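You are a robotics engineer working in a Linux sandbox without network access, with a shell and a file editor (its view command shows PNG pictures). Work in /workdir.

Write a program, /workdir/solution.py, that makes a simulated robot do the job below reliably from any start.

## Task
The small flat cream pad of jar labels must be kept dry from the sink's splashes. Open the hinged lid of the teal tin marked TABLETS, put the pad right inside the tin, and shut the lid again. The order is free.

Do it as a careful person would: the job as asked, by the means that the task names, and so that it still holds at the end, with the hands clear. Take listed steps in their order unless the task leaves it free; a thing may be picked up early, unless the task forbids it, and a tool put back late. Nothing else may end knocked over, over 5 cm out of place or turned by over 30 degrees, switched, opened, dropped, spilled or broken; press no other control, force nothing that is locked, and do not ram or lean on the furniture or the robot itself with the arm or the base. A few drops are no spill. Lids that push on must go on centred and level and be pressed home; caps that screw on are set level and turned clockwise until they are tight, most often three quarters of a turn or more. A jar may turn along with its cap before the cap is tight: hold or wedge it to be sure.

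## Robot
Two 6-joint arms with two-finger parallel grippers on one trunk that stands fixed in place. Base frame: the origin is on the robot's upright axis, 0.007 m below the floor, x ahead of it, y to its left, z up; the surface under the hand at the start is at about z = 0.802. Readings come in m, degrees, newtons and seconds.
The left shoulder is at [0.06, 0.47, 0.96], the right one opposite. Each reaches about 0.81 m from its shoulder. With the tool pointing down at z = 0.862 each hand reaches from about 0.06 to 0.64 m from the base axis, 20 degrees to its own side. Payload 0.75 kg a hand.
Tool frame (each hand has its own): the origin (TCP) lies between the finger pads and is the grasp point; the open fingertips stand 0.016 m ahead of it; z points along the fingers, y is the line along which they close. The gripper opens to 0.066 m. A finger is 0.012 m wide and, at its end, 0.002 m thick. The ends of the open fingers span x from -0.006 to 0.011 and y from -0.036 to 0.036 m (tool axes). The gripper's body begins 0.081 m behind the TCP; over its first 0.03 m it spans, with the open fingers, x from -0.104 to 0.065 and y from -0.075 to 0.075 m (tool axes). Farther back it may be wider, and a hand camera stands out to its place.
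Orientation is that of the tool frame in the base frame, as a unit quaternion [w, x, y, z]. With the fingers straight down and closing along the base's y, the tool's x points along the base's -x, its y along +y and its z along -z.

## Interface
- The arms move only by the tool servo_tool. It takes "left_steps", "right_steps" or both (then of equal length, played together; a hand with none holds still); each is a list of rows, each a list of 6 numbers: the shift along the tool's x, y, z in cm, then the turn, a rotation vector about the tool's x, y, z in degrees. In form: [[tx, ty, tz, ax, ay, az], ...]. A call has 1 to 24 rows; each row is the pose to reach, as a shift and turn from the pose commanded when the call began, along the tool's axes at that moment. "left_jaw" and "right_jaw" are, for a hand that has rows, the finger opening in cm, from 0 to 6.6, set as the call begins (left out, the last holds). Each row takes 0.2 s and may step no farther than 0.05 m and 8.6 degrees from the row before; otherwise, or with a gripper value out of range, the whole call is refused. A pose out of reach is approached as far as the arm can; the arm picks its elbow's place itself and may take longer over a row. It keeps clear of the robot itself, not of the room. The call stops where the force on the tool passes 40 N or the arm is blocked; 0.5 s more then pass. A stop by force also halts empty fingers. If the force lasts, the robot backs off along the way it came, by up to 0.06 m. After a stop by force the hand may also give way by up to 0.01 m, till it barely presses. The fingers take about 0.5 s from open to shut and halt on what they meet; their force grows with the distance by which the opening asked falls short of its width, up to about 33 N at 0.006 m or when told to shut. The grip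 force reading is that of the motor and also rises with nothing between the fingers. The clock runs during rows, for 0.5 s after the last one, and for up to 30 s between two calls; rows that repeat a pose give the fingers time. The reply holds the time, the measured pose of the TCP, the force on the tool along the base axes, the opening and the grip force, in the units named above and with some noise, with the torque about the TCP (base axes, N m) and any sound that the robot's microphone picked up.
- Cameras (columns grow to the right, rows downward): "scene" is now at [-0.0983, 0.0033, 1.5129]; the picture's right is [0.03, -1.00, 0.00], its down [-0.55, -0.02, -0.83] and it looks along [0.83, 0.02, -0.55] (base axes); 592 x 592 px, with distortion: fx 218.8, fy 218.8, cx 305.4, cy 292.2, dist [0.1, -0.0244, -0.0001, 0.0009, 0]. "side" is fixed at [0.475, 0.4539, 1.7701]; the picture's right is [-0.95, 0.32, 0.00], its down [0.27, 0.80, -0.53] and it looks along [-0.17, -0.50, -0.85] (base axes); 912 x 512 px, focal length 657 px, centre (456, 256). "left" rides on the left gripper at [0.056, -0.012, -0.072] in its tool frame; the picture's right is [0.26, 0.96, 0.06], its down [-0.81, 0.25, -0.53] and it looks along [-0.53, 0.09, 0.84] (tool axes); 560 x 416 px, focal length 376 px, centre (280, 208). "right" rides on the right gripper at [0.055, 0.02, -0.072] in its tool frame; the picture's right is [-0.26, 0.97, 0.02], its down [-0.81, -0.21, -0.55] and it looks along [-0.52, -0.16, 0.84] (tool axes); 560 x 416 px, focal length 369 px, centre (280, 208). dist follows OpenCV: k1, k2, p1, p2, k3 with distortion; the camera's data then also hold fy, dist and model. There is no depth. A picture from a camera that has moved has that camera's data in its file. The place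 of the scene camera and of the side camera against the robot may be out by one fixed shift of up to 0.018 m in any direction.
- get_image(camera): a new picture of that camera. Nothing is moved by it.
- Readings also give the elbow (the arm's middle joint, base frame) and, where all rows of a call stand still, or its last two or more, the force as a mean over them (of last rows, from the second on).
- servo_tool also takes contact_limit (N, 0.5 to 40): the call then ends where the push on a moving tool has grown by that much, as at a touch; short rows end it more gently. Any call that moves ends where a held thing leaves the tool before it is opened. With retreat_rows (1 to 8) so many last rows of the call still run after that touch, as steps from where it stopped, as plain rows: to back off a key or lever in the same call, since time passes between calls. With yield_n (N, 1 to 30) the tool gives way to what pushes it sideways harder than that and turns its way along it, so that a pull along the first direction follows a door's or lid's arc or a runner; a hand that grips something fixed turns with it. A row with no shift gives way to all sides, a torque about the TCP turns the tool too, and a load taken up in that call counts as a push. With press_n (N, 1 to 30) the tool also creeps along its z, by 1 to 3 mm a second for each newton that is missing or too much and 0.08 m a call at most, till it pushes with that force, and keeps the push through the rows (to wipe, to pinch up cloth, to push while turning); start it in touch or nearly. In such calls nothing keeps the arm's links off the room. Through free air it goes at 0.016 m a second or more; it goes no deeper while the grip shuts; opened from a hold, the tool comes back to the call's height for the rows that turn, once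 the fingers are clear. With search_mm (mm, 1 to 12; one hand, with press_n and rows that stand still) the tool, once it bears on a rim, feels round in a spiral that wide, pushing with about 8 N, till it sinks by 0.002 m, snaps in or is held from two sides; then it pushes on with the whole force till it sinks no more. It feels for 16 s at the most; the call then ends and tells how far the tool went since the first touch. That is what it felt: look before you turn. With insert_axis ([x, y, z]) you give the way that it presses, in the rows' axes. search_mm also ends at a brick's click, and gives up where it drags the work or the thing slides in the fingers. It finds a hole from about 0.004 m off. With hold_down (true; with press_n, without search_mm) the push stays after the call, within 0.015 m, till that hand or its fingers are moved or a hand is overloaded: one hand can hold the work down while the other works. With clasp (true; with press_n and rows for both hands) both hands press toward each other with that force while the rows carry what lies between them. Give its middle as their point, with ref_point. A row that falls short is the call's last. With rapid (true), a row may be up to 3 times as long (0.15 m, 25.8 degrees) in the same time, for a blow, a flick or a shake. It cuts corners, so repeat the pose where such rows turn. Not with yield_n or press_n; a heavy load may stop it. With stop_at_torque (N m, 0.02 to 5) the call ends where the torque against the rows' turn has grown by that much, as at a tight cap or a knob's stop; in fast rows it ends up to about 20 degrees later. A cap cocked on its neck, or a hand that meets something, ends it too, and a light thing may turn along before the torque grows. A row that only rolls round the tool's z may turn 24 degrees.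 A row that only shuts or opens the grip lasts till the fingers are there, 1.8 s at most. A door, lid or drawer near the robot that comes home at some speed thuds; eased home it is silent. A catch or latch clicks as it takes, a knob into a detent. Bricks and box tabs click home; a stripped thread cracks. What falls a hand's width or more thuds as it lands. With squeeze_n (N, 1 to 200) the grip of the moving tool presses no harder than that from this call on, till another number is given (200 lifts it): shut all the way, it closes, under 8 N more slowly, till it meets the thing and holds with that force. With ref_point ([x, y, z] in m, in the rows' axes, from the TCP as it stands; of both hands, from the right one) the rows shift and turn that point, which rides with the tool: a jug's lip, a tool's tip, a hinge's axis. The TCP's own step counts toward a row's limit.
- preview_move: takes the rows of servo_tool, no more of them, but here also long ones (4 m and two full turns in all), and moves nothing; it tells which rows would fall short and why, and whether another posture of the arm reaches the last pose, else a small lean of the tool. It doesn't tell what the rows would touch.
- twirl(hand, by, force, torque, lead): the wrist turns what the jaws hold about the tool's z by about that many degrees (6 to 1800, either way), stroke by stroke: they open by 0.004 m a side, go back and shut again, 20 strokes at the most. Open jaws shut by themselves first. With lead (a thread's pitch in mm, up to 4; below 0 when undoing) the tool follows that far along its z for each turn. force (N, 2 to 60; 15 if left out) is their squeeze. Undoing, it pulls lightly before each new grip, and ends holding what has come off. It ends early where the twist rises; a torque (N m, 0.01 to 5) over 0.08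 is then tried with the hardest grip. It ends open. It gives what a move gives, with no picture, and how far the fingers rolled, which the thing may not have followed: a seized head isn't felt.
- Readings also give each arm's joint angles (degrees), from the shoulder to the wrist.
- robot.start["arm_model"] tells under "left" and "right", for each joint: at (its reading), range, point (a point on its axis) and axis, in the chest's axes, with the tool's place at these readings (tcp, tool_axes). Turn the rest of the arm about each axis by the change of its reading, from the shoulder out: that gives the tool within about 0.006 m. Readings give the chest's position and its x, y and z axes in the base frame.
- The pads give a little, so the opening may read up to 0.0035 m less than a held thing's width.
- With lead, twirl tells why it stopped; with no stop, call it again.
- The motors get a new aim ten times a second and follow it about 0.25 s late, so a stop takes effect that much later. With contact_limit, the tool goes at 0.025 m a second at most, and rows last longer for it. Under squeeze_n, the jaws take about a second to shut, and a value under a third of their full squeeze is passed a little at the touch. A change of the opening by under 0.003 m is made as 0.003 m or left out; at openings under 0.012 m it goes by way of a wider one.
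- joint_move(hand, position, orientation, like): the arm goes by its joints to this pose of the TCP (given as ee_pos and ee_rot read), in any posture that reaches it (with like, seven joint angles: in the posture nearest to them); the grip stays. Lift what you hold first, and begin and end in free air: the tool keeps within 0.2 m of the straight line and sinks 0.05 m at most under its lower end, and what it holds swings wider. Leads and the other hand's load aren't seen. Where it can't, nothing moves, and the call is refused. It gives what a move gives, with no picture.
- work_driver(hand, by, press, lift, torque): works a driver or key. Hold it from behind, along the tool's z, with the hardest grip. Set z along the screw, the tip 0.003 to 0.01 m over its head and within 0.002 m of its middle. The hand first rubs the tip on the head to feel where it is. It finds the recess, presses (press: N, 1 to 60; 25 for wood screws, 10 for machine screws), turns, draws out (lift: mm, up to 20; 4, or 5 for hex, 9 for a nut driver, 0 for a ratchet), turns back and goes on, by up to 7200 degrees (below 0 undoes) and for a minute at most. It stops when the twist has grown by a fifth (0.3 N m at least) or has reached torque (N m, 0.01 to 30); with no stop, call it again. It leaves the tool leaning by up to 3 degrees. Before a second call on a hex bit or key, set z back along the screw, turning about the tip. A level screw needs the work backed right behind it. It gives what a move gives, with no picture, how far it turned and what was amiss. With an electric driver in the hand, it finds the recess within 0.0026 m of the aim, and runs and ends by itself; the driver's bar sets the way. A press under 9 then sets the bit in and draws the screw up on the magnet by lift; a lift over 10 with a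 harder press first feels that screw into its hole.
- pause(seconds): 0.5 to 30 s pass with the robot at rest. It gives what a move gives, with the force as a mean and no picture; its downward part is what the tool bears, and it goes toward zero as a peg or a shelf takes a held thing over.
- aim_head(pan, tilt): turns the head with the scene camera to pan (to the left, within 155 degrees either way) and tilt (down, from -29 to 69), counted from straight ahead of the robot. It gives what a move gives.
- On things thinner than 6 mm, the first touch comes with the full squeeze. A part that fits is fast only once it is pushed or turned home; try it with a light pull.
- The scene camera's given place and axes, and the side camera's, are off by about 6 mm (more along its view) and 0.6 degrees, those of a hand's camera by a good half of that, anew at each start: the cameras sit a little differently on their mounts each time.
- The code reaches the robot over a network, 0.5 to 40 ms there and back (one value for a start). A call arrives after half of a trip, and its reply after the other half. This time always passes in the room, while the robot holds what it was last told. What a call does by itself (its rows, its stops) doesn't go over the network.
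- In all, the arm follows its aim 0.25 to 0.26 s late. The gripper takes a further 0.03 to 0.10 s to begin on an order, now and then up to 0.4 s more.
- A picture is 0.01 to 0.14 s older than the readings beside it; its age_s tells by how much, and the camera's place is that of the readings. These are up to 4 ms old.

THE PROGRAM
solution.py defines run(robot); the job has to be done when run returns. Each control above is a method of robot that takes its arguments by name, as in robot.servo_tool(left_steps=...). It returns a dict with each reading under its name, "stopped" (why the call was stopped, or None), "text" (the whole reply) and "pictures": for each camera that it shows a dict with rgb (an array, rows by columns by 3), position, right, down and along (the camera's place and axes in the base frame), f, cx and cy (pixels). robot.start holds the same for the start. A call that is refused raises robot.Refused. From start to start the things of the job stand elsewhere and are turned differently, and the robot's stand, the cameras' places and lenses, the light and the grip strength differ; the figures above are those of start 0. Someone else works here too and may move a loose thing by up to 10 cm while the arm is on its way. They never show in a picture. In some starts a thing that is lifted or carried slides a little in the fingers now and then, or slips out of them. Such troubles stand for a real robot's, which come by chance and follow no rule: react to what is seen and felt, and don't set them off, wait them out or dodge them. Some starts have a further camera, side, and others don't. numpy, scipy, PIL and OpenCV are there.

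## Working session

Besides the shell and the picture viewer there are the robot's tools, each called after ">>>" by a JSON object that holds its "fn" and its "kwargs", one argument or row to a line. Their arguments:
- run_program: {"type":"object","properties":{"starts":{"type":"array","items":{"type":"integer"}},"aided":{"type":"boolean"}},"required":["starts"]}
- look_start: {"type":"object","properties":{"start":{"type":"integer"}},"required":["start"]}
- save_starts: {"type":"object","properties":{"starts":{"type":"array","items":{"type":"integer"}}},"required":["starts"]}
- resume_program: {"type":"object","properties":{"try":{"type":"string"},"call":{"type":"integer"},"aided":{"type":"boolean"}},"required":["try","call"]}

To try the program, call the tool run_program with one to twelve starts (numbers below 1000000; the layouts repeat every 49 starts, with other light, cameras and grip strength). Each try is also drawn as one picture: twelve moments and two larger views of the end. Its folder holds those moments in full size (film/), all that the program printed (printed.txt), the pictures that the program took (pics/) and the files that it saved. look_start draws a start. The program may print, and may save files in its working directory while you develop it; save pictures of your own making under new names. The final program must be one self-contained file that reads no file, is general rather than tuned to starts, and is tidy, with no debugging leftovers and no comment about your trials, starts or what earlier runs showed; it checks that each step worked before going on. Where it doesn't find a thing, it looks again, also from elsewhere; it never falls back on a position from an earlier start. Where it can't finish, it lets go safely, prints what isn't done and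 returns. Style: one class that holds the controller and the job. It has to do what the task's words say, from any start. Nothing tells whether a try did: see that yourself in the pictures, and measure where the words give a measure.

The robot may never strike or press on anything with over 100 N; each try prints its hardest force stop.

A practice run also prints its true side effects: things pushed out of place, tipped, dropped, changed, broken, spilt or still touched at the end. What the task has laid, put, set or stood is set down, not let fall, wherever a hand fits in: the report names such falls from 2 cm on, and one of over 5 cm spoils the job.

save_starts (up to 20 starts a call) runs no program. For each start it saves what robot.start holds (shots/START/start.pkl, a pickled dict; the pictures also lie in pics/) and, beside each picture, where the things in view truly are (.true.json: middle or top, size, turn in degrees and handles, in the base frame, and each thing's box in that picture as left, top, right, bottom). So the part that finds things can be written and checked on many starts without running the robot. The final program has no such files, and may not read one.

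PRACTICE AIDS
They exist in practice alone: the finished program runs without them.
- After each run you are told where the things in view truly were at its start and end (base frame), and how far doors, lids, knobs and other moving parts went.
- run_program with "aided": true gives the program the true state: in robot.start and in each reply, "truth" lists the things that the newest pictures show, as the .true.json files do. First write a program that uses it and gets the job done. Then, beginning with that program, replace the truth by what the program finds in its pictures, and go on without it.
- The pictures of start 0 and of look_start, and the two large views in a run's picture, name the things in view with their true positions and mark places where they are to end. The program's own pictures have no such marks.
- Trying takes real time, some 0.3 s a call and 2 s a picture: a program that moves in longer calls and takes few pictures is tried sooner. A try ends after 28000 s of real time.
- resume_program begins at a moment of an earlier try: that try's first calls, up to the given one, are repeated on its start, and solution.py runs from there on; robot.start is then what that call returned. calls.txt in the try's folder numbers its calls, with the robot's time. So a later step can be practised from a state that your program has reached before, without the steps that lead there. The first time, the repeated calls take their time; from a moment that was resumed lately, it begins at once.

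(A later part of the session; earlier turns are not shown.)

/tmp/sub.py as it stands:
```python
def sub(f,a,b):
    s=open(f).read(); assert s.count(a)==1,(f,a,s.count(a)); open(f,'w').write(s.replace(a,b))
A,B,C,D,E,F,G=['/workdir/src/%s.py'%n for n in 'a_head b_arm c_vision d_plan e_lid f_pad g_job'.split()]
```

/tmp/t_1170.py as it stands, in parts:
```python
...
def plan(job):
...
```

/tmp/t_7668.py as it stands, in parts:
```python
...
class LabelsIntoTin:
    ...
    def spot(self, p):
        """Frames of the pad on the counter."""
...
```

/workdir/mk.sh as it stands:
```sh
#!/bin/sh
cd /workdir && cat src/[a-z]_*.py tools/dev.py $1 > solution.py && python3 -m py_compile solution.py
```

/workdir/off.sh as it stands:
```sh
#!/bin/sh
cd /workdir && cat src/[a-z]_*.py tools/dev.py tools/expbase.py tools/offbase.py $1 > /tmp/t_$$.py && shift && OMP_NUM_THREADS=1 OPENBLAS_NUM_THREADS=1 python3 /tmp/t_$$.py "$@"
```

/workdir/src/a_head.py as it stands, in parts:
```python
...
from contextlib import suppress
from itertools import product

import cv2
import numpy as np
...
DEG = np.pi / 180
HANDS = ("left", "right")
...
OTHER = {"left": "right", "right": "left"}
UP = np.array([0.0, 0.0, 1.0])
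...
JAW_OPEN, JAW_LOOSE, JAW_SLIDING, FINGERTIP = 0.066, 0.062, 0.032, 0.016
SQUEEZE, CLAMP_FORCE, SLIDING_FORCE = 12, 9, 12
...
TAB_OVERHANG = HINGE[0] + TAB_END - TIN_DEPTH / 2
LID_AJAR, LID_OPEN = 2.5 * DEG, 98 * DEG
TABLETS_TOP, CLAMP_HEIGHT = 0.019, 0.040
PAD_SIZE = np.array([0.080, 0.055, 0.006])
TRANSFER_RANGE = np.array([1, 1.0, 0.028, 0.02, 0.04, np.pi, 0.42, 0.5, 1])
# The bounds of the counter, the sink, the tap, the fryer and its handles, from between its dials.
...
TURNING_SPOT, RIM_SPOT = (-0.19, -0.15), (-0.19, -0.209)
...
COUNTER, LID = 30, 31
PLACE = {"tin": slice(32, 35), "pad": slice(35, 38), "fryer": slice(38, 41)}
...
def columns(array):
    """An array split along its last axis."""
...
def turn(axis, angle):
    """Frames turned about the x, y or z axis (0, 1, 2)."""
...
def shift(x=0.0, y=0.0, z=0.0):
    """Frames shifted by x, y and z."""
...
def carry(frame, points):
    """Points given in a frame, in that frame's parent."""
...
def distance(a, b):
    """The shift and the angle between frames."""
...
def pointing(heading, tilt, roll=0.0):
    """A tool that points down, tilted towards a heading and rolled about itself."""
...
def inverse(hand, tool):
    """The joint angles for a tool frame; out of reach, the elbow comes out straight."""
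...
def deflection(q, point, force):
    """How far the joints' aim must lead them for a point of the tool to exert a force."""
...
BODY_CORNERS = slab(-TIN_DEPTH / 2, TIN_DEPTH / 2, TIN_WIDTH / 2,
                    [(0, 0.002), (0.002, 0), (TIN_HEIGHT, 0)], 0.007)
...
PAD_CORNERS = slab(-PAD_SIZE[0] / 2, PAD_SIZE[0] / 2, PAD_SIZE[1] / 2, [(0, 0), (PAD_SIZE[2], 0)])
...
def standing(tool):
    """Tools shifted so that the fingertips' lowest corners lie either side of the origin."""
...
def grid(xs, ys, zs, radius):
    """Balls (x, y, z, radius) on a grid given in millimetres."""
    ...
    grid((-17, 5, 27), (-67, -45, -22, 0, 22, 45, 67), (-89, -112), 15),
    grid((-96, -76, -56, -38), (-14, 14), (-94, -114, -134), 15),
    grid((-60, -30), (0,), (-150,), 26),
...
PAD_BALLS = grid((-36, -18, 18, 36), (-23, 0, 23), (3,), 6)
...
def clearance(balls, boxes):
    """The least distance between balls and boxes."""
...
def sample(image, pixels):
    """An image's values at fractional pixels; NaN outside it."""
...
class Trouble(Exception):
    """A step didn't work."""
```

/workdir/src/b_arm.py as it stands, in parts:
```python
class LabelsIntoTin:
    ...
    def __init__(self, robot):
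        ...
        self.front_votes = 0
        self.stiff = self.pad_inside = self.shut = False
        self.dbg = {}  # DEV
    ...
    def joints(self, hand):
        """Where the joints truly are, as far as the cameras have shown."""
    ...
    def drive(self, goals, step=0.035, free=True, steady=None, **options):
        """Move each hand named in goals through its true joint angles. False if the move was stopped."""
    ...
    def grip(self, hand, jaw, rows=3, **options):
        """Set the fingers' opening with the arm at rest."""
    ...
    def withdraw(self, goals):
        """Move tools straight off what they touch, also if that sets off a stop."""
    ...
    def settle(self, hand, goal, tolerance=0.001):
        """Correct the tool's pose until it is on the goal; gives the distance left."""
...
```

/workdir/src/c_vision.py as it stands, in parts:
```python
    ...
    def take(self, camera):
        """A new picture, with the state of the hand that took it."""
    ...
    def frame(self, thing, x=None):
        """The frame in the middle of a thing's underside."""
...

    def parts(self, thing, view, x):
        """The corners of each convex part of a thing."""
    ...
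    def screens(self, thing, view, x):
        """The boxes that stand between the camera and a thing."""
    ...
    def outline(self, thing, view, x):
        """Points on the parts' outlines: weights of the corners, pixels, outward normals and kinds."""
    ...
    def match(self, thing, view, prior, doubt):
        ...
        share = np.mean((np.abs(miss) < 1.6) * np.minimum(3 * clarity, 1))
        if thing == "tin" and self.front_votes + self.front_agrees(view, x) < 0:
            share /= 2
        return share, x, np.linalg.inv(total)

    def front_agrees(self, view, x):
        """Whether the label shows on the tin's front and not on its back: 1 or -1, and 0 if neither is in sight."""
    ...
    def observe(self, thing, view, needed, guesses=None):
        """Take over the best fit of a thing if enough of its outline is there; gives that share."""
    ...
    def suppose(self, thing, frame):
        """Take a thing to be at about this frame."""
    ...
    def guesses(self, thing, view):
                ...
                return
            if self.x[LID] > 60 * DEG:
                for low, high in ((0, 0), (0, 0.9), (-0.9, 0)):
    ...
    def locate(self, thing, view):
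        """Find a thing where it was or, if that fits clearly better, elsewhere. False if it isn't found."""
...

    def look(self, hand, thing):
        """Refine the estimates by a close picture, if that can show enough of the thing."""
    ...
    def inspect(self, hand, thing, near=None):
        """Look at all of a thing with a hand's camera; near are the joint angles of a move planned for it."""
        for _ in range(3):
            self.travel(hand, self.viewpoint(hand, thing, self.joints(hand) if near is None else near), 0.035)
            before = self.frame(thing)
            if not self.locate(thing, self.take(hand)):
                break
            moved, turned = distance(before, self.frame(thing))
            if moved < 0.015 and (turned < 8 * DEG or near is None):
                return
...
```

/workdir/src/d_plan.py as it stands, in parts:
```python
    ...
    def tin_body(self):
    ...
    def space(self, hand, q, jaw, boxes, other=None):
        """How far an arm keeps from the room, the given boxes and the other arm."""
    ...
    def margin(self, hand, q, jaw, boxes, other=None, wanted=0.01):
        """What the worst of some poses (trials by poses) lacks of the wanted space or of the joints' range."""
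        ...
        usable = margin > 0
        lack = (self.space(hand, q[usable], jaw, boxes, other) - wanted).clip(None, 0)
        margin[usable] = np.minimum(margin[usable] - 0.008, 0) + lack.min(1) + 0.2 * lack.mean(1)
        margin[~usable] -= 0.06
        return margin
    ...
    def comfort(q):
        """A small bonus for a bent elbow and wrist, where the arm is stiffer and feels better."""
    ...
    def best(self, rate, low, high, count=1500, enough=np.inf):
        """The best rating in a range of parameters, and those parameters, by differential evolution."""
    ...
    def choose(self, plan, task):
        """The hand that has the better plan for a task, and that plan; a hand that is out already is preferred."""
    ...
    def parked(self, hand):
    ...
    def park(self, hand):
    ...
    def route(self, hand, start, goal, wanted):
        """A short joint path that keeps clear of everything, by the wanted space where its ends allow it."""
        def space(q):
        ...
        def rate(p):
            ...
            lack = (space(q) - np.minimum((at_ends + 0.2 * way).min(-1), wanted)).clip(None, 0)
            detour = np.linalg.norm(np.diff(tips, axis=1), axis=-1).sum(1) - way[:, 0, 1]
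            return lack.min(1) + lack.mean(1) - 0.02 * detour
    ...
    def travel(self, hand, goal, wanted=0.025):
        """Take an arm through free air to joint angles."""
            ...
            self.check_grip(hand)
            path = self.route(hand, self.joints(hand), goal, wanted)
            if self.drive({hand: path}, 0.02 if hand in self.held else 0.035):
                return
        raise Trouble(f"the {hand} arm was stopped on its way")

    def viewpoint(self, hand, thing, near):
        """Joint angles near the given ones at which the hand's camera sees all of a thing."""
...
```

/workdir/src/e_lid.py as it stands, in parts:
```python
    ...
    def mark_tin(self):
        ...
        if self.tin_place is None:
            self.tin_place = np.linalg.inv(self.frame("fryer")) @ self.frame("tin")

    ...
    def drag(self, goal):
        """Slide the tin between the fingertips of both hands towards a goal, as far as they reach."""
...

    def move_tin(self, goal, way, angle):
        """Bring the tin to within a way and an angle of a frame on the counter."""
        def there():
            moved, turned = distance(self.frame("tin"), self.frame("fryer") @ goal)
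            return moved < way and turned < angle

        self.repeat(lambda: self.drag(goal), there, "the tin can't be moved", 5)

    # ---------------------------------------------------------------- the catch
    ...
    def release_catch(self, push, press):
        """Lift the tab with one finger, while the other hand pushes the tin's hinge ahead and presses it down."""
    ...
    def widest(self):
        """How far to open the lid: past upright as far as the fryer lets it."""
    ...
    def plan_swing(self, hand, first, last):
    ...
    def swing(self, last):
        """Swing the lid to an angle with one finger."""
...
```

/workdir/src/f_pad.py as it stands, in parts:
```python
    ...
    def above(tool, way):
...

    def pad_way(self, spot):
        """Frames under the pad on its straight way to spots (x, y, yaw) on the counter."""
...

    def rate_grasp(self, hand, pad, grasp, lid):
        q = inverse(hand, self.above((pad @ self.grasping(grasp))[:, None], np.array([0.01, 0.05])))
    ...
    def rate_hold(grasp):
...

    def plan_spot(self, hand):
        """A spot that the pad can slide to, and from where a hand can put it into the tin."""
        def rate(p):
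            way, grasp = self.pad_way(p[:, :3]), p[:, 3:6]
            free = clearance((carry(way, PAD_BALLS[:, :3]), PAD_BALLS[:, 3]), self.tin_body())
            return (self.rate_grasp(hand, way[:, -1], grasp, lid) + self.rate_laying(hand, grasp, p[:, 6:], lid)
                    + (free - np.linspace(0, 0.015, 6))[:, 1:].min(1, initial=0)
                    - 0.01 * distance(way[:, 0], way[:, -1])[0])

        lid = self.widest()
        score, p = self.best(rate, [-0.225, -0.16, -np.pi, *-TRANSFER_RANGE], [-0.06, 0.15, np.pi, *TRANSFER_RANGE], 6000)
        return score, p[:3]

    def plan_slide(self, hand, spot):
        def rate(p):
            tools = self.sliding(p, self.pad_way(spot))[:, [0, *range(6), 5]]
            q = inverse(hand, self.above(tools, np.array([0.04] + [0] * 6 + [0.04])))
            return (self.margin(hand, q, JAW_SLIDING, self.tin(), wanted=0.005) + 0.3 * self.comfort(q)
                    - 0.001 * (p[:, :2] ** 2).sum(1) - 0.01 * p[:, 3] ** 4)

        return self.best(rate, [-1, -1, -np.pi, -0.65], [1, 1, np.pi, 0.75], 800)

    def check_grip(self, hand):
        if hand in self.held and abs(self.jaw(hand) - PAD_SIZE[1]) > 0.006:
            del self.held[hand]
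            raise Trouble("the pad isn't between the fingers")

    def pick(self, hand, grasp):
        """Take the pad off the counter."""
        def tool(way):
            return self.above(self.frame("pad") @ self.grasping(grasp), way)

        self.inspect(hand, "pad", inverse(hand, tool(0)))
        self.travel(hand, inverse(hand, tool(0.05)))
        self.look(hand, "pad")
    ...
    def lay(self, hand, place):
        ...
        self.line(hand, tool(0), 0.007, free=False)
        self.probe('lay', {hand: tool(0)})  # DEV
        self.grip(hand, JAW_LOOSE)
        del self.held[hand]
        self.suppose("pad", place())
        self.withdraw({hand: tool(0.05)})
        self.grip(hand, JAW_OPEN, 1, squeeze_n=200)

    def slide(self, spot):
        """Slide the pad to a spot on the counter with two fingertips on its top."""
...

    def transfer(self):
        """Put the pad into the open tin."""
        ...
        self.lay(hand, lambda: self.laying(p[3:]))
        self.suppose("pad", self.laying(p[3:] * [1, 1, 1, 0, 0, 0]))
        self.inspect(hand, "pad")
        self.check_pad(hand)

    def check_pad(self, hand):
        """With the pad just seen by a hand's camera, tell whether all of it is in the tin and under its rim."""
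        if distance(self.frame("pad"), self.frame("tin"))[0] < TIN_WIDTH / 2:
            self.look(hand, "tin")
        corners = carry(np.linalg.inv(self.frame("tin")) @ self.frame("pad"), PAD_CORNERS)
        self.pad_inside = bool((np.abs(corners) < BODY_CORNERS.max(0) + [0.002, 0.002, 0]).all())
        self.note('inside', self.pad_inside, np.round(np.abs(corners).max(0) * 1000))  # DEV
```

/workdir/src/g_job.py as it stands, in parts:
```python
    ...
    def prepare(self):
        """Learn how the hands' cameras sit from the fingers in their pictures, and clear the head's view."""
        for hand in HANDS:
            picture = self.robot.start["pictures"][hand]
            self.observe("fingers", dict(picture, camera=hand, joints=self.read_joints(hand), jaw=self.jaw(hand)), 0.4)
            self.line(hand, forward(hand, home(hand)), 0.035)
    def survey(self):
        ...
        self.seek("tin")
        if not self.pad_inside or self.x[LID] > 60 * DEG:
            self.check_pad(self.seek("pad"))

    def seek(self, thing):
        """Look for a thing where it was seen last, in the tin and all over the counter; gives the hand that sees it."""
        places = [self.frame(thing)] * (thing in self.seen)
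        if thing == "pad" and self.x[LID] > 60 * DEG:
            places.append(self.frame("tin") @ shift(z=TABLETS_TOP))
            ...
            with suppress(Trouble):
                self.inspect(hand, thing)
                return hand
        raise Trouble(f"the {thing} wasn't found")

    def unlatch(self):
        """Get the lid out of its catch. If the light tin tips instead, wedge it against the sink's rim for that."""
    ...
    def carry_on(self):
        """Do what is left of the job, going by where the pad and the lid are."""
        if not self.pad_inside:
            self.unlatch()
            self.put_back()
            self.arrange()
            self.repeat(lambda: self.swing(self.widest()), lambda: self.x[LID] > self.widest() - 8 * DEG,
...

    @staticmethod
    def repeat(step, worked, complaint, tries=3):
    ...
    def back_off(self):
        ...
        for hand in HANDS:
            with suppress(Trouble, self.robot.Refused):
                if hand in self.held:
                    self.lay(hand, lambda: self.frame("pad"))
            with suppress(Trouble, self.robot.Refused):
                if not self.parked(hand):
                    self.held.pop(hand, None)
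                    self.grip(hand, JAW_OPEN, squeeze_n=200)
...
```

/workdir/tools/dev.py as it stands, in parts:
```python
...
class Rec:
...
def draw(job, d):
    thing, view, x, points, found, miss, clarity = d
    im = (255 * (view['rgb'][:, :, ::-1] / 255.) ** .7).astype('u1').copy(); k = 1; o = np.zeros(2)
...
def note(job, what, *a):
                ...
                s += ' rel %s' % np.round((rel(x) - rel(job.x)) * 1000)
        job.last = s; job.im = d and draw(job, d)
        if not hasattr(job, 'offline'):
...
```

```bash
cd /workdir && python3 - <<'EOF'
import pickle,numpy as np
L=pickle.load(open('runs/051_start47/log.pkl','rb'))
for i in (114,115,116,117,119,120,126,130):
    r=L[i]
    if 'left_ee_pos' in r: print(i,r['left_joint angles'],r['left_elbow'],r['left_force'],r['left_torque'])
print(L[117]['text'][:300])
print([j['range'] for j in L[0]['arm_model']['left']['joints']] if 'joints' in L[0]['arm_model']['left'] else L[0]['arm_model']['left'])
L=pickle.load(open('runs/051_start8/log.pkl','rb'))
for i in range(314,350):
    r=L[i]
    if 'right_ee_pos' in r: print(i,r['right_ee_pos'],r['right_joint angles'],r['right_force'])
    elif 'truth' in r: print(i,[(t['name'][-3:],t.get('now'),t['centre']) for t in r['truth'] if t['name'] in('tablets tin lid','pad of jar labels')])
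EOF
ls runs/051_start47/film
```

```text
114 [68.8, 10.9, 0.0, 111.2, -62.9, 56.1, 113.1] [0.1021, 0.3629, 1.243] [0.9, 1.6, -10.1] [-0.26, -0.01, -0.36]
115 [66.9, 25.1, 0.0, 81.0, -91.9, 29.2, 107.0] [0.1309, 0.303, 1.2059] [-6.4, 18.4, 2.6] [0.27, 0.06, -0.25]
116 [66.3, 27.9, 0.0, 77.5, -93.8, 29.4, 106.5] [0.1379, 0.2929, 1.197] [3.1, -6.9, 2.3] [0.05, 0.17, 0.03]
117 [66.9, 26.4, 0.0, 78.6, -95.2, 29.0, 106.3] [0.1331, 0.2978, 1.202] [-6.3, 24.3, 29.3] [0.73, -0.13, -0.42]
119 [67.1, 29.3, 0.0, 80.0, -96.5, 29.2, 108.2] [0.1371, 0.2869, 1.193] [-1.7, 2.9, -0.3] [0.09, -0.03, 0.11]
120 [67.4, 35.4, 0.0, 82.4, -104.5, 30.0, 122.2] [0.1451, 0.2651, 1.1701] [-2.6, 6.6, 13.3] [0.03, 0.17, -0.32]
126 [58.3, 23.4, 0.0, 52.4, 2.7, 60.0, 162.2] [0.151, 0.3222, 1.2121] [-13.1, 20.2, -14.2] [-0.25, -0.3, 0.03]
130 [61.3, 1.2, 0.0, 87.9, -23.7, 48.5, -27.5] [0.0921, 0.4121, 1.2589] [10.3, -16.0, 7.4] [0.3, 0.31, 0.19]
time_s: 219.6
left_ee_pos: [0.4025, -0.0878, 1.0882]
left_ee_rot: [0.597, 0.219, 0.737, -0.229]
left_force: [-6.3, 24.3, 29.3]
left_torque: [0.73, -0.13, -0.42]
left_gripper_width: 0.0545
left_grasp_force: 11.0
left_joint angles: [66.9, 26.4, 0.0, 78.6, -95.2, 29.0, 106.3]
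left_elbow: [0.1331, 0.297
{'at': [59.83, 22.23, 0.0, 34.67, -0.03, 123.87, 59.78], 'range': [[-175.0, 175.0], [-104.0, 70.0], [0.0, 0.0], [2.0, 178.0], [-175.0, 175.0], [-105.0, 126.0], [-175.0, 175.0]], 'point': [[0.06, 0.47, -0.0481], [0.06, 0.47, 0.0], [0.06, 0.47, 0.0], [0.1447, 0.3242, 0.2552], [0.229, 0.1794, 0.3644], [0.2711, 0.107, 0.419], [0.2704, 0.1082, 0.3143]], 'axis': [[0.0, 0.0, -1.0], [0.8645, 0.5026, 0.0], [0.0, 0.0, 0.0], [0.8645, 0.5026, 0.0], [-0.421, 0.7242, -0.5462], [0.8644, 0.5029, 0.0005], [0.0063, -0.0117, 0.9999]], 'slides': [False, False, False, False, False, False, False], 'tcp': [0.2699, 0.1093, 0.2193], 'tool_axes': [[-1.0, -0.0003, 0.0055], [-0.0003, 0.9999, 0.0117], [-0.0055, 0.0117, -0.9999]]}
314 [0.2593, -0.4502, 1.1565] [6.3, -27.1, 0.0, 97.3, -0.6, 109.3, 6.8] [9.1, -0.5, 9.4]
315 [0.426, -0.1897, 1.1066] [32.5, 1.5, 0.0, 84.5, 12.5, 66.3, -45.3] [-12.3, -8.4, -8.9]
316 [('lid', 98.2, [0.453, -0.018, 1.023]), ('els', None, [0.482, 0.096, 0.918])]
317 [0.3658, 0.0201, 1.1728] [62.7, 16.7, 0.0, 58.8, -15.9, 58.5, 103.5] [-8.5, -19.6, -11.4]
318 [0.3557, 0.0909, 1.0674] [68.5, 31.7, 0.0, 53.5, -24.5, 56.3, 149.5] [-7.2, -17.6, -4.6]
319 [('lid', 98.2, [0.453, -0.018, 1.023]), ('els', None, [0.482, 0.096, 0.918])]
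320 [0.4338, 0.0623, 0.959] [59.6, 32.6, 0.0, 79.4, -51.5, 20.0, 59.9] [2.4, 7.3, 3.9]
321 [('lid', 96.0, [0.454, -0.019, 1.023]), ('els', None, [0.482, 0.096, 0.918])]
322 [0.452, 0.0727, 0.9442] [58.2, 36.9, 0.0, 75.4, -51.8, 17.4, 59.0] [-10.8, -16.9, 1.9]
323 [('lid', 81.4, [0.467, -0.027, 1.023]), ('els', None, [0.482, 0.096, 0.918])]
324 [0.4527, 0.0745, 0.9384] [58.0, 37.7, 0.0, 74.9, -50.8, 16.9, 59.7] [-11.4, -17.0, 2.9]
325 [0.4542, 0.0735, 0.9372] [58.0, 37.9, 0.0, 74.8, -51.6, 17.3, 60.0] [-0.5, 0.6, 3.1]
326 [0.4546, 0.0723, 0.9287] [57.9, 38.4, 0.0, 75.7, -56.1, 16.3, 63.8] [-0.6, 5.8, 5.7]
328 [0.4555, 0.0724, 0.9286] [57.8, 38.4, 0.0, 75.8, -56.3, 15.9, 64.1] [1.2, 4.5, 4.9]
330 [0.4551, 0.0712, 0.9353] [57.8, 37.8, 0.0, 75.1, -51.3, 17.3, 59.4] [2.0, 3.2, -7.2]
331 [0.4399, 0.0605, 0.9668] [58.6, 32.1, 0.0, 78.8, -47.1, 19.0, 55.3] [10.6, 18.4, -6.0]
332 [0.4921, -0.0778, 1.0559] [37.1, 19.4, 0.0, 74.8, 20.7, 46.9, -33.7] [3.8, 3.0, 6.3]
333 [0.4864, -0.0897, 1.0254] [35.9, 19.8, 0.0, 78.5, 23.3, 47.6, -36.9] [3.7, 2.8, 5.8]
334 [('lid', 12.5, [0.511, -0.058, 0.981]), ('els', None, [0.499, -0.064, 1.002])]
335 [0.4843, -0.0926, 1.0129] [35.6, 19.8, 0.0, 80.7, 24.4, 46.1, -38.5] [4.9, 4.0, 6.4]
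336 [0.4857, -0.0925, 1.0131] [35.6, 20.0, 0.0, 80.3, 24.1, 46.3, -38.2] [-15.8, -11.9, -5.8]
337 [0.4867, -0.0899, 0.9899] [35.8, 20.6, 0.0, 84.8, 27.1, 39.8, -42.3] [7.9, 4.0, 17.1]
339 [0.4861, -0.0892, 0.99] [35.8, 20.6, 0.0, 84.8, 27.6, 39.9, -42.6] [-4.7, -2.9, -1.9]
340 [0.481, -0.0933, 1.0252] [36.0, 17.4, 0.0, 83.2, 24.7, 43.1, -39.5] [-1.0, -1.2, -9.2]
341 [0.4808, -0.0929, 1.0261] [36.1, 17.3, 0.0, 83.0, 24.5, 43.3, -39.3] [-1.7, -2.2, -9.3]
342 [0.4601, -0.1287, 1.0389] [26.0, 20.5, 0.0, 77.2, 44.5, 69.6, 37.7] [-19.5, -7.4, -6.0]
343 [('lid', -0.0, [0.512, -0.059, 0.968]), ('els', None, [0.5, -0.062, 0.975])]
344 [('lid', -0.0, [0.512, -0.059, 0.968]), ('els', None, [0.5, -0.062, 0.975])]
345 [0.3623, -0.1102, 1.1315] [47.3, -4.7, 0.0, 92.1, 8.1, 50.1, 69.4] [-8.5, -10.9, -8.7]
346 [('lid', -0.0, [0.512, -0.059, 0.968]), ('els', None, [0.5, -0.062, 0.975])]
347 [0.4856, -0.124, 0.9581] [31.8, 17.1, 0.0, 100.8, 52.6, 26.1, 11.4] [-1.5, -3.1, -1.6]
348 [0.4866, -0.1239, 0.9579] [31.7, 17.2, 0.0, 101.1, 54.9, 25.6, 6.4] [-7.8, -4.0, 0.0]
349 [0.4868, -0.124, 0.9575] [31.7, 17.1, 0.0, 101.7, 57.0, 24.7, 4.5] [-7.2, -4.1, -1.1]
00_0s.png
01_24s.png
02_43s.png
03_52s.png
04_88s.png
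05_112s.png
06_160s.png
07_197s.png
08_226s.png
09_263s.png
10_280s.png
11_294s.png
```

```bash
cd /workdir && grep -E "^34[3-6] " runs/051_start8/fits.txt | cut -c1-150; cat > /tmp/p.py <<'EOF'
exec(open('/tmp/sub.py').read())
s=open(F).read()
a=s.index('    def pad_way'); b=s.index('    def rate_grasp')
s=s[:a]+'''    def spot(self, p):
        """Frames of the pad on the counter."""
        x, y, yaw = columns(p)
        return self.frame("fryer") @ shift(x, y) @ turn(2, yaw)

    def sliding(self, p):
        """Tools whose half-open fingertips stand on the pad as it slides to a spot, and the pad's frames."""
        along, across, heading, tilt = columns(p[..., None, 3:])
        pad = self.frame("pad")
        way = np.linspace(0, (self.spot(p[..., :3]) - pad)[..., :2, 3], 6, axis=-2)
        x, y = columns(PAD_SIZE[:2] / 2 - 0.009 - JAW_SLIDING / 2 * np.abs(turn(2, heading)[..., :2, 1]))
        pads = shift(*columns(way)) @ pad
        return pads @ shift(along * x, across * y, PAD_SIZE[2]) @ standing(pointing(heading, tilt)), pads

    def off_tin(self, pad):
        """How far frames of the pad keep from the tin."""
        return clearance((carry(pad, PAD_BALLS[:, :3]), PAD_BALLS[:, 3]), self.tin_body())

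'''+s[b:]
a=s.index('    def plan_spot'); b=s.index('    def check_grip')
s=s[:a]+'''    def plan_spot(self, hand):
        """A spot on the counter from where a hand can put the pad into the tin, the grasp and the place for it."""
        def rate(p):
            pad, grasp = self.spot(p[:, :3]), p[:, 3:6]
            return (self.rate_grasp(hand, pad, grasp, lid) + self.rate_laying(hand, grasp, p[:, 6:], lid)
                    + np.minimum(self.off_tin(pad) - 0.015, 0))

        lid = self.widest()
        return self.best(rate, np.r_[SPOT_LOW, -TRANSFER_RANGE], np.r_[SPOT_HIGH, TRANSFER_RANGE], 6000)[1]

    def plan_relay(self, hand, taker, plan):
        """A spot that a hand can bring the pad to and that suits a taker's plan, and the grasp for that."""
        def rate(p):
            pad, grasp = self.spot(p[:, :3]), p[:, 3:]
            return (self.rate_grasp(hand, self.frame("pad"), grasp, self.x[LID]) + self.rate_hold(grasp)
                    + self.rate_grasp(hand, pad, grasp, self.x[LID]) + np.minimum(self.off_tin(pad) - 0.015, 0)
                    + self.rate_grasp(taker, pad, plan[3:6], lid) + laying - 0.005 * distance(pad, self.frame("pad"))[0])

        lid = self.widest()
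        laying = self.rate_laying(taker, plan[None, 3:6], plan[None, 6:], lid)
        return *self.best(rate, np.r_[SPOT_LOW, -TRANSFER_RANGE[:3]], np.r_[SPOT_HIGH, TRANSFER_RANGE[:3]], 3000), hand

    def plan_slide(self, hand):
        def rate(p):
            tools, pads = self.sliding(p)
            q = inverse(hand, self.above(tools[:, [0, *range(6), 5]], np.array([0.04] + [0] * 6 + [0.04])))
            free = self.off_tin(pads)
            return (self.margin(hand, q, JAW_SLIDING, self.tin(), wanted=0.005) + 0.3 * self.comfort(q)
                    + free[:, 1:].min(1, initial=0) + 0.2 * np.minimum(free[:, -1] - 0.05, 0)
                    - 0.001 * (p[:, 3:5] ** 2).sum(1) - 0.01 * p[:, 6] ** 4 - 0.01 * distance(pads[:, 0], pads[:, -1])[0])

        return self.best(rate, [-0.19, SPOT_LOW[1], 0, -1, -1, -np.pi, -0.65], [-0.16, 0.11, 0, 1, 1, np.pi, 0.75])

'''+s[b:]
a=s.index('    def slide'); b=s.index('    def transfer')
s=s[:a]+'''    def slide(self):
        """Slide the pad into the open with two fingertips on its top."""
        def tools():
            return self.sliding(p)[0]

        hand, p = self.choose(self.plan_slide, "slide the pad")
        self.park(OTHER[hand])
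        self.inspect(hand, "pad", inverse(hand, tools()[0]))
        self.grip(hand, JAW_SLIDING)
        self.travel(hand, inverse(hand, self.above(tools()[0], 0.04)))
        self.look(hand, "pad")
        self.settle(hand, shift(z=0.006) @ tools()[0], 0.002)
        path = [q + deflection(q, FINGERTIP * UP, -SLIDING_FORCE * UP) for q in inverse(hand, tools())]
        self.drive({hand: path[:1] * 2 + path}, 0.006, free=False)
        self.probe('slid', {hand: tools()[-1]})  # DEV
        self.suppose("pad", shift(*(self.tool(hand) - tools()[0])[:2, 3]) @ self.frame("pad"))
        for way in (0.01, 0.03):
            self.withdraw({hand: self.above(self.tool(hand), way)})
        self.grip(hand, JAW_OPEN)
        self.inspect(hand, "pad")

    def arrange(self):
        """If the pad lies badly for its way into the tin, move it to a better spot first."""
        for wanted in (-0.009, -0.013, -0.02):
            direct = max(self.plan_transfer(hand, self.widest())[0] for hand in HANDS)
            if direct > wanted:
                return
            takers = [(hand, self.plan_spot(hand)) for hand in HANDS]
            score, p, hand = max((self.plan_relay(hand, *taker) for hand in HANDS for taker in takers), key=itemgetter(0))
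            self.note('relay', round(1e3 * direct), round(1e3 * score), hand, p)  # DEV
            if score > max(direct + 0.003, -0.02):
                self.park(OTHER[hand])
                self.pick(hand, p[3:])
                self.lay(hand, lambda: shift(z=0.001) @ self.spot(p[:3]))
                self.inspect(hand, "pad")
            elif direct < -0.02:
                self.slide()
            else:
                return

'''+s[b:]
open(F,'w').write(s)
sub(A,'from itertools import product\n','from itertools import product\nfrom operator import itemgetter\n')
sub(A,'''TRANSFER_RANGE =''','''SPOT_LOW, SPOT_HIGH = (-0.225, -0.16, -np.pi), (-0.06, 0.15, np.pi)
TRANSFER_RANGE =''')
sub(A,'''    grid((-96, -76, -56, -38)''','''    grid((0,), (-20, 20), (-62,), 20),
    grid((-96, -76, -56, -38)''')
sub(D,'''        lack = (self.space(hand, q[usable], jaw, boxes, other) - wanted).clip(None, 0)
''','''        space = self.space(hand, q[usable], jaw, boxes, other)
        lack = np.minimum(space - wanted, 0) + 3 * np.clip(space - 0.002, -0.005, 0)
''')
sub(D,"margin[~usable] -= 0.06","margin[~usable] -= 0.07")
EOF
python3 /tmp/p.py && cat > /tmp/h.py <<'EOF'
for s in sys.argv[1:]:
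    job=from_truth(int(s.rstrip('m'))); job.joints=home; t0=time.time(); out=''
    job.x[LID]=max(job.x[LID],6*DEG)
    if 'm' in s: job.x[PLACE['pad']]=[.608,.1,-104*DEG]; job.x[LID]=98*DEG
    R=lambda v:round(1e3*v)
    def note(what,*a):
        global out
        if what=='relay': out+=f' [direct {a[0]} relay {a[1]} {a[2][0]} {np.round(a[3][:3],2)}]'
    job.note=note; job.park=job.pick=job.inspect=lambda *a:0
    def lay(h,place):
        global out
        out+=' R'; job.suppose('pad',shift(z=-.001)@place())
    def slide():
        global out
        pl=[job.plan_slide(h) for h in HANDS]; sc,p=max(pl,key=itemgetter(0)); out+=f' S{R(sc)}'; job.suppose('pad',job.sliding(p)[1][-1])
    job.lay=lay; job.slide=slide
    job.arrange()
    d=[R(job.plan_transfer(h,job.widest())[0]) for h in HANDS]
    o=[R(job.plan_swing(h,min(job.x[LID],.25),job.widest())[0]) for h in HANDS]; c=[R(job.plan_swing(h,job.widest(),4*DEG)[0]) for h in HANDS]
    if out or min(max(d),max(o),max(c))<-6: print(s,out,'direct',d,'open',o,'shut',c,'%.0fs'%(time.time()-t0),flush=True)
EOF
(./off.sh /tmp/h.py 8m $(seq 0 23) > /tmp/o1 &  ./off.sh /tmp/h.py $(seq 24 48) > /tmp/o2; wait); cat /tmp/o1 /tmp/o2
```

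```text
343 pad/right [0.97] at 0.493 -0.060 64 z0 0.916 lid 97.3 poise [23. -1.  2.] rel [-10.   4. -15.]
344 tin/right [0.53, 0.54, 0.54] at 0.502 -0.055 -35 z0 0.916 lid 97.4 rel [-5. 12.  6.]
344 inside True [42. 50. 43.]
344 swing the lid right [-1, 0] (array([ 0.7878,  0.102 , -0.0411,  0.0166,  1.6355,  0.6977,  1.4146, -0.0059, -0.004 , -0.0007]),)
346 tin/right [0.55, 0.55, 0.55] at 0.501 -0.055 -35 z0 0.916 lid 97.4 rel [3. 1. 4.]
346 tin/right [0.58, 0.77] at 0.501 -0.055 -35 z0 0.916 lid -2.9 rel [ 1. -1.  0.]
Still running in the background as job /tmp/bash_jobs.1000/564b4cba9ca1 (pid 7993).
```

```bash
cat /tmp/o1 /tmp/o2
```

```text
8m  [direct -139 relay -141 l [-0.22 -0.01 -2.82]] S-4 [direct -70 relay -59 l [-0.22  0.04 -2.26]] S-1 [direct -70 relay -41 l [-0.22 -0.03  0.19]] S-1 direct [-71, -78] open [-5, 0] shut [-2, 0] 55s
1  direct [-7, -154] open [0, -3] shut [0, 0] 20s
3  [direct -11 relay -6 l [-0.22  0.01 -2.66]] R direct [-17, -4] open [0, 0] shut [0, 0] 33s
5  [direct -23 relay -7 l [-0.22  0.05 -2.  ]] R direct [-24, -6] open [-1, 0] shut [-1, 0] 34s
6  [direct -18 relay -15 l [-0.19  0.03  3.14]] direct [-17, -173] open [0, -3] shut [0, 0] 35s
7  direct [-40, -7] open [-2, 0] shut [0, 0] 23s
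8  [direct -70 relay -64 l [-0.22  0.04 -2.28]] S-1 [direct -78 relay -62 l [-0.22  0.04 -2.26]] S-1 [direct -77 relay -62 l [-0.22  0.04 -2.26]] S-1 direct [-78, -77] open [-17, 0] shut [-2, 0] 56s
14  [direct -38 relay -10 l [-0.22 -0.05 -2.71]] R direct [-39, -6] open [-4, 0] shut [0, 0] 39s
20  [direct -16 relay -26 l [-0.14  0.04 -1.09]] direct [-15, -136] open [0, 0] shut [0, -1] 31s
21  direct [-7, -138] open [0, 0] shut [-1, 0] 18s
27  [direct -40 relay -6 l [-0.22  0.02 -2.73]] R direct [-39, -5] open [-26, -1] shut [-1, 0] 30s
30  [direct -26 relay -15 l [-0.18  0.12 -0.45]] R direct [-3, -138] open [-1, 0] shut [0, 0] 41s
34  [direct -18 relay -6 l [-0.22 -0.02  0.78]] R direct [-19, -5] open [-1, -1] shut [0, -1] 32s
38  [direct -16 relay -28 r [-0.22  0.    0.8 ]] direct [-88, -16] open [-1, 0] shut [-136, 0] 23s
40  [direct -20 relay -4 l [-0.22 -0.02 -1.95]] R direct [-21, -2] open [0, 0] shut [-1, 0] 32s
42  [direct -39 relay -9 l [-0.18  0.13 -2.01]] R direct [-3, -138] open [0, -1] shut [0, -2] 34s
45  [direct -40 relay -5 l [-0.14  0.1  -1.05]] R direct [-3, -136] open [0, -1] shut [0, -1] 32s
47  [direct -38 relay -4 l [-0.22  0.02 -2.18]] R direct [-47, -3] open [-26, 0] shut [-2, 0] 41s
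```

```bash
cd /workdir && cat > /tmp/p.py <<'EOF'
exec(open('/tmp/sub.py').read())
sub(F,'''        """If the pad lies badly for its way into the tin, move it to a better spot first."""
        for wanted in (-0.009, -0.013, -0.02):
''','''        """If the pad has no good way into the tin, move it to a better spot first, or else turn the tin."""
        for wanted, remedy in ((-0.012, self.slide), (-0.014, self.turn_tin), (-0.016, self.slide)):
''')
sub(F,'''                self.slide()
            else:''','''                remedy()
            else:''')
sub(F,'''    def arrange(self):''','''    def turn_tin(self):
        """Turn the tin's front to the left arm for as long as the pad isn't in it."""
        self.work_place = shift(*TURNING_SPOT) @ turn(2, 80 * DEG)
        self.move_tin(self.work_place)

    def arrange(self):''')
s=open(F).read()
a=s.index('        self.suppose("pad", self.laying(p[3:] *')
s=s[:a]+'''        self.suppose("pad", self.laying(p[3:] * [1, 1, 1, 0, 0, 0]))
        self.inspect(hand, "tin")
        self.inspect(hand, "pad")
        self.check_pad()

    def check_pad(self):
        """With both just seen, tell whether all of the pad is in the open tin and under its rim."""
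        corners = carry(np.linalg.inv(self.frame("tin")) @ self.frame("pad"), PAD_CORNERS)
        self.pad_inside = self.lid_up() and bool((np.abs(corners) < BODY_CORNERS.max(0) + [0.002, 0.002, 0]).all())
        self.note('inside', self.pad_inside, np.round(np.abs(corners).max(0) * 1000))  # DEV
'''
open(F,'w').write(s)
sub(F,'''        self.probe('lay', {hand: tool(0)})  # DEV
''','''        self.probe('lay', {hand: tool(0)})  # DEV
        if self.tool(hand)[2, 3] > tool(0.01)[2, 3]:
            self.withdraw({hand: tool(0.05)})
            raise Trouble("something is in the pad's way")
''')
sub(E,'''            self.tin_place = np.linalg.inv''','''            self.tin_place = self.work_place = np.linalg.inv''')
sub(E,'''    def move_tin(self, goal, way, angle):
        """Bring the tin to within a way and an angle of a frame on the counter."""
        def there():
            moved, turned = distance(self.frame("tin"), self.frame("fryer") @ goal)
            return moved < way and turned < angle

        self.repeat(lambda: self.drag(goal), there, "the tin can't be moved", 5)
''','''    def move_tin(self, goal, way=0.03, angle=16 * DEG):
        """Bring the tin to within a way and an angle of a frame on the counter."""
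        def there():
            moved, turned = distance(self.frame("tin"), self.frame("fryer") @ goal)
            return moved < way and turned < angle

        if not there():
            self.lower_lid()
            self.repeat(lambda: self.drag(goal), there, "the tin can't be moved", 5)
''')
sub(E,'''            self.tin_place = self.work_place = np.linalg.inv''','''            self.tin_place = np.linalg.inv''')
sub(F,'''        self.work_place = shift(*TURNING_SPOT) @ turn(2, 80 * DEG)
        self.move_tin(self.work_place)
''','''        self.move_tin(shift(*TURNING_SPOT) @ turn(2, 80 * DEG))
''')
sub(F,'''"""Turn the tin's front to the left arm for as long as the pad isn't in it."""''','''"""Turn the tin's front to the left arm."""''')
s=open(G).read()
a=s.index('    def unlatch'); b=s.index('    @staticmethod')
s=s[:a]+'''    def caught(self):
        """Whether the catch holds the lid; once released, the lid may rest on it at a small angle."""
        self.released = self.x[LID] > (LID_RESTING if self.released else LID_AJAR)
        return not self.released

    def unlatch(self):
        """Get the lid out of its catch. If the light tin tips instead, wedge it against the sink's rim for that."""
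        if not self.stiff:
            self.stiff = True
            self.release_catch(12, 28)
            self.stiff = self.caught()
        for _ in range(2):
            if self.caught():
                self.move_tin(shift(*RIM_SPOT) @ turn(2, -np.pi / 2), 0.02, 8 * DEG)
                self.release_catch(22, 14)
        if self.caught():
            raise Trouble("the catch holds")

    def put_back(self):
        """Return the tin to where it stood, if it has left that place."""
        if self.tin_place is not None:
            self.move_tin(self.tin_place)

    def raise_lid(self):
        if self.caught():
            raise Trouble("the lid has gone back into its catch")
        self.repeat(lambda: self.swing(self.widest()), lambda: self.x[LID] > self.widest() - 8 * DEG,
                    "the lid doesn't stay open")

    def lower_lid(self):
        self.repeat(lambda: self.swing(4 * DEG), lambda: self.x[LID] < 18 * DEG, "the lid doesn't come down")

    def carry_on(self):
        """Do what is left of the job, going by where the pad and the lid are."""
        if not self.pad_inside:
            if self.caught():
                self.unlatch()
                self.put_back()
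            self.arrange()
            self.raise_lid()
            self.transfer()
        self.lower_lid()
        self.put_back()
        self.repeat(self.press_home, lambda: self.shut, "the lid doesn't go home")

'''+s[b:]
open(G,'w').write(s)
sub(F,'''        self.check_pad()

''','''        self.check_pad()
        if not self.pad_inside:
            raise Trouble("the pad isn't right inside the tin")

''')
sub(G,'''        if not self.pad_inside or self.x[LID] > 60 * DEG:
            self.check_pad(self.seek("pad"))
''','''        if not self.pad_inside:
            self.seek("pad")
            self.check_pad()
''')
sub(G,'''                self.inspect(hand, thing)
                return hand
''','''                return self.inspect(hand, thing)
''')
sub(G,'''"""Look for a thing where it was seen last, in the tin and all over the counter; gives the hand that sees it."""''','''"""Look for a thing with the hands' cameras: where it was seen last, in the tin, all over the counter."""''')
sub(G,'''thing == "pad" and self.x[LID] > 60 * DEG:''','''thing == "pad" and self.lid_up():''')
sub(C,'''            if self.x[LID] > 60 * DEG:''','''            if self.lid_up():''')
sub(C,'''    def parts(self''','''    def lid_up(self):
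        return bool(self.x[LID] > 60 * DEG)

    def parts(self''')
sub(B,'self.stiff = self.pad_inside','self.stiff = self.released = self.pad_inside')
sub(A,'LID_AJAR, LID_OPEN = 2.5 * DEG, 98 * DEG','LID_RESTING, LID_AJAR, LID_OPEN = 1.3 * DEG, 2.5 * DEG, 98 * DEG')
s=open(C).read()
a=s.index('    def look(')
s=s[:a]+'''    def refine(self, thing, view):
        """Refine the estimates by a picture of part of a thing. False if enough should show and doesn't fit."""
        points = self.outline(thing, view, self.x)[1]
        likeness = self.likeness(thing, view, self.screens(thing, view, self.x))
        shown = len(points) and np.isfinite(sample(likeness, points)[:, 0]).sum()
        return shown < 60 or self.observe(thing, view, 0.45) >= 0.45

    def look(self, hand, thing):
        """Take a close look at a thing just before touching it."""
        if not self.refine(thing, self.take(hand)) and thing == "pad":
            raise Trouble("the pad isn't where it was seen")

    def inspect(self, hand, thing, near=None):
        """Look at all of a thing with a hand's camera; near are the joint angles of a move planned for it."""
        for _ in range(3):
            self.travel(hand, self.viewpoint(hand, thing, self.joints(hand) if near is None else near), 0.035)
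            before, lid, view = self.frame(thing), self.x[LID], self.take(hand)
            if thing == "pad":
                self.refine("tin", view)
            if not self.locate(thing, view):
                break
            moved, turned = distance(before, self.frame(thing))
            if moved < 0.015 and abs(self.x[LID] - lid) < 15 * DEG and (turned < 8 * DEG or near is None):
                return
            if near is not None:
                break
        raise Trouble(f"the {thing} isn't where it was seen")
'''
open(C,'w').write(s)
sub(C,'''        if thing == "tin" and self.front_votes + self.front_agrees(view, x) < 0:
            share /= 2
''','''        self.dbg[x.tobytes()] += ((x - prior) @ information @ (x - prior),)  # DEV
        far_fetched = thing == "pad" and (x - prior) @ information @ (x - prior) > 40
        if far_fetched or thing == "tin" and self.front_votes + self.front_agrees(view, x) < 0:
            share /= 2
''')
sub('/workdir/tools/dev.py','miss, clarity = d','miss, clarity = d[:7]')
sub('/workdir/tools/dev.py',"        job.last = s;","        if d: s += ' S%.0f' % d[7]\n        job.last = s;")
sub(D,'''        for _ in range(3):
            self.check_grip(hand)
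            path = self.route(hand, self.joints(hand), goal, wanted)
            if self.drive({hand: path}, 0.02 if hand in self.held else 0.035):
                return
        raise Trouble(f"the {hand} arm was stopped on its way")
''','''        path = self.route(hand, self.joints(hand), goal, wanted)
        done = self.drive({hand: path}, 0.02 if hand in self.held else 0.035)
        self.check_grip(hand)
        if not done:
            raise Trouble(f"the {hand} arm was stopped on its way")
''')
sub(D,'''            detour = np''','''            if hand in self.held:
                lack += np.minimum(carry(np.linalg.inv(self.frame("fryer")), tips)[..., 0] - CARRYING_LIMIT, 0)
            detour = np''')
sub(A,'''SPOT_LOW, SPOT_HIGH = (-0.225, -0.16, -np.pi), (-0.06, 0.15, np.pi)
''','')
sub(A,'''TRUNK =''','''# Where the pad may be put down, and how near the counter's front edge it may be carried.
SPOT_LOW, SPOT_HIGH, CARRYING_LIMIT = (-0.225, -0.16, -np.pi), (-0.06, 0.14, np.pi), -0.25
TRUNK =''')
sub(G,'''            with suppress(Trouble, self.robot.Refused):
                if not self.parked(hand):
                    self.held.pop(hand, None)
                    self.grip(hand, JAW_OPEN, squeeze_n=200)
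                    self.park(hand)
''','''        for hand in HANDS * 3:
            with suppress(Trouble, self.robot.Refused):
                if not self.parked(hand):
                    self.held.pop(hand, None)
                    self.grip(hand, JAW_OPEN, squeeze_n=200)
                    self.park(hand)
''')
sub(G,'''        for hand in HANDS:
            with suppress(Trouble, self.robot.Refused):
                if hand in self.held:''','''        for hand in HANDS * 2:
            with suppress(Trouble, self.robot.Refused):
                if hand in self.held:''')
EOF
python3 /tmp/p.py && ./mk.sh && cat src/g_job.py | sed -n 10,40p
```

```text
    def survey(self):
        """Find the things with the head's camera, then look at them more closely."""
        things = ["fryer", "tin"] + ["pad"] * (not self.pad_inside)
        for pan, tilt in ((5, 45), (25, 35), (-15, 55)):
            self.robot.aim_head(pan=pan, tilt=tilt)
            view = self.take("scene")
            while things and self.locate(things[0], view):
                things.pop(0)
            if not things:
                break
        if "fryer" not in self.seen:
            raise Trouble("the counter wasn't found")
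        self.seek("tin")
        if not self.pad_inside:
            self.seek("pad")
            self.check_pad()

    def seek(self, thing):
        """Look for a thing with the hands' cameras: where it was seen last, in the tin, all over the counter."""
        places = [self.frame(thing)] * (thing in self.seen)
        if thing == "pad" and self.lid_up():
            places.append(self.frame("tin") @ shift(z=TABLETS_TOP))
        for place in places + [self.frame("fryer") @ shift(-0.15, y) for y in (0.12, -0.02, -0.16)]:
            self.suppose(thing, place)
            hand = "left" if place[1, 3] > -0.04 else "right"
            self.park(OTHER[hand])
            with suppress(Trouble):
                return self.inspect(hand, thing)
        raise Trouble(f"the {thing} wasn't found")
```

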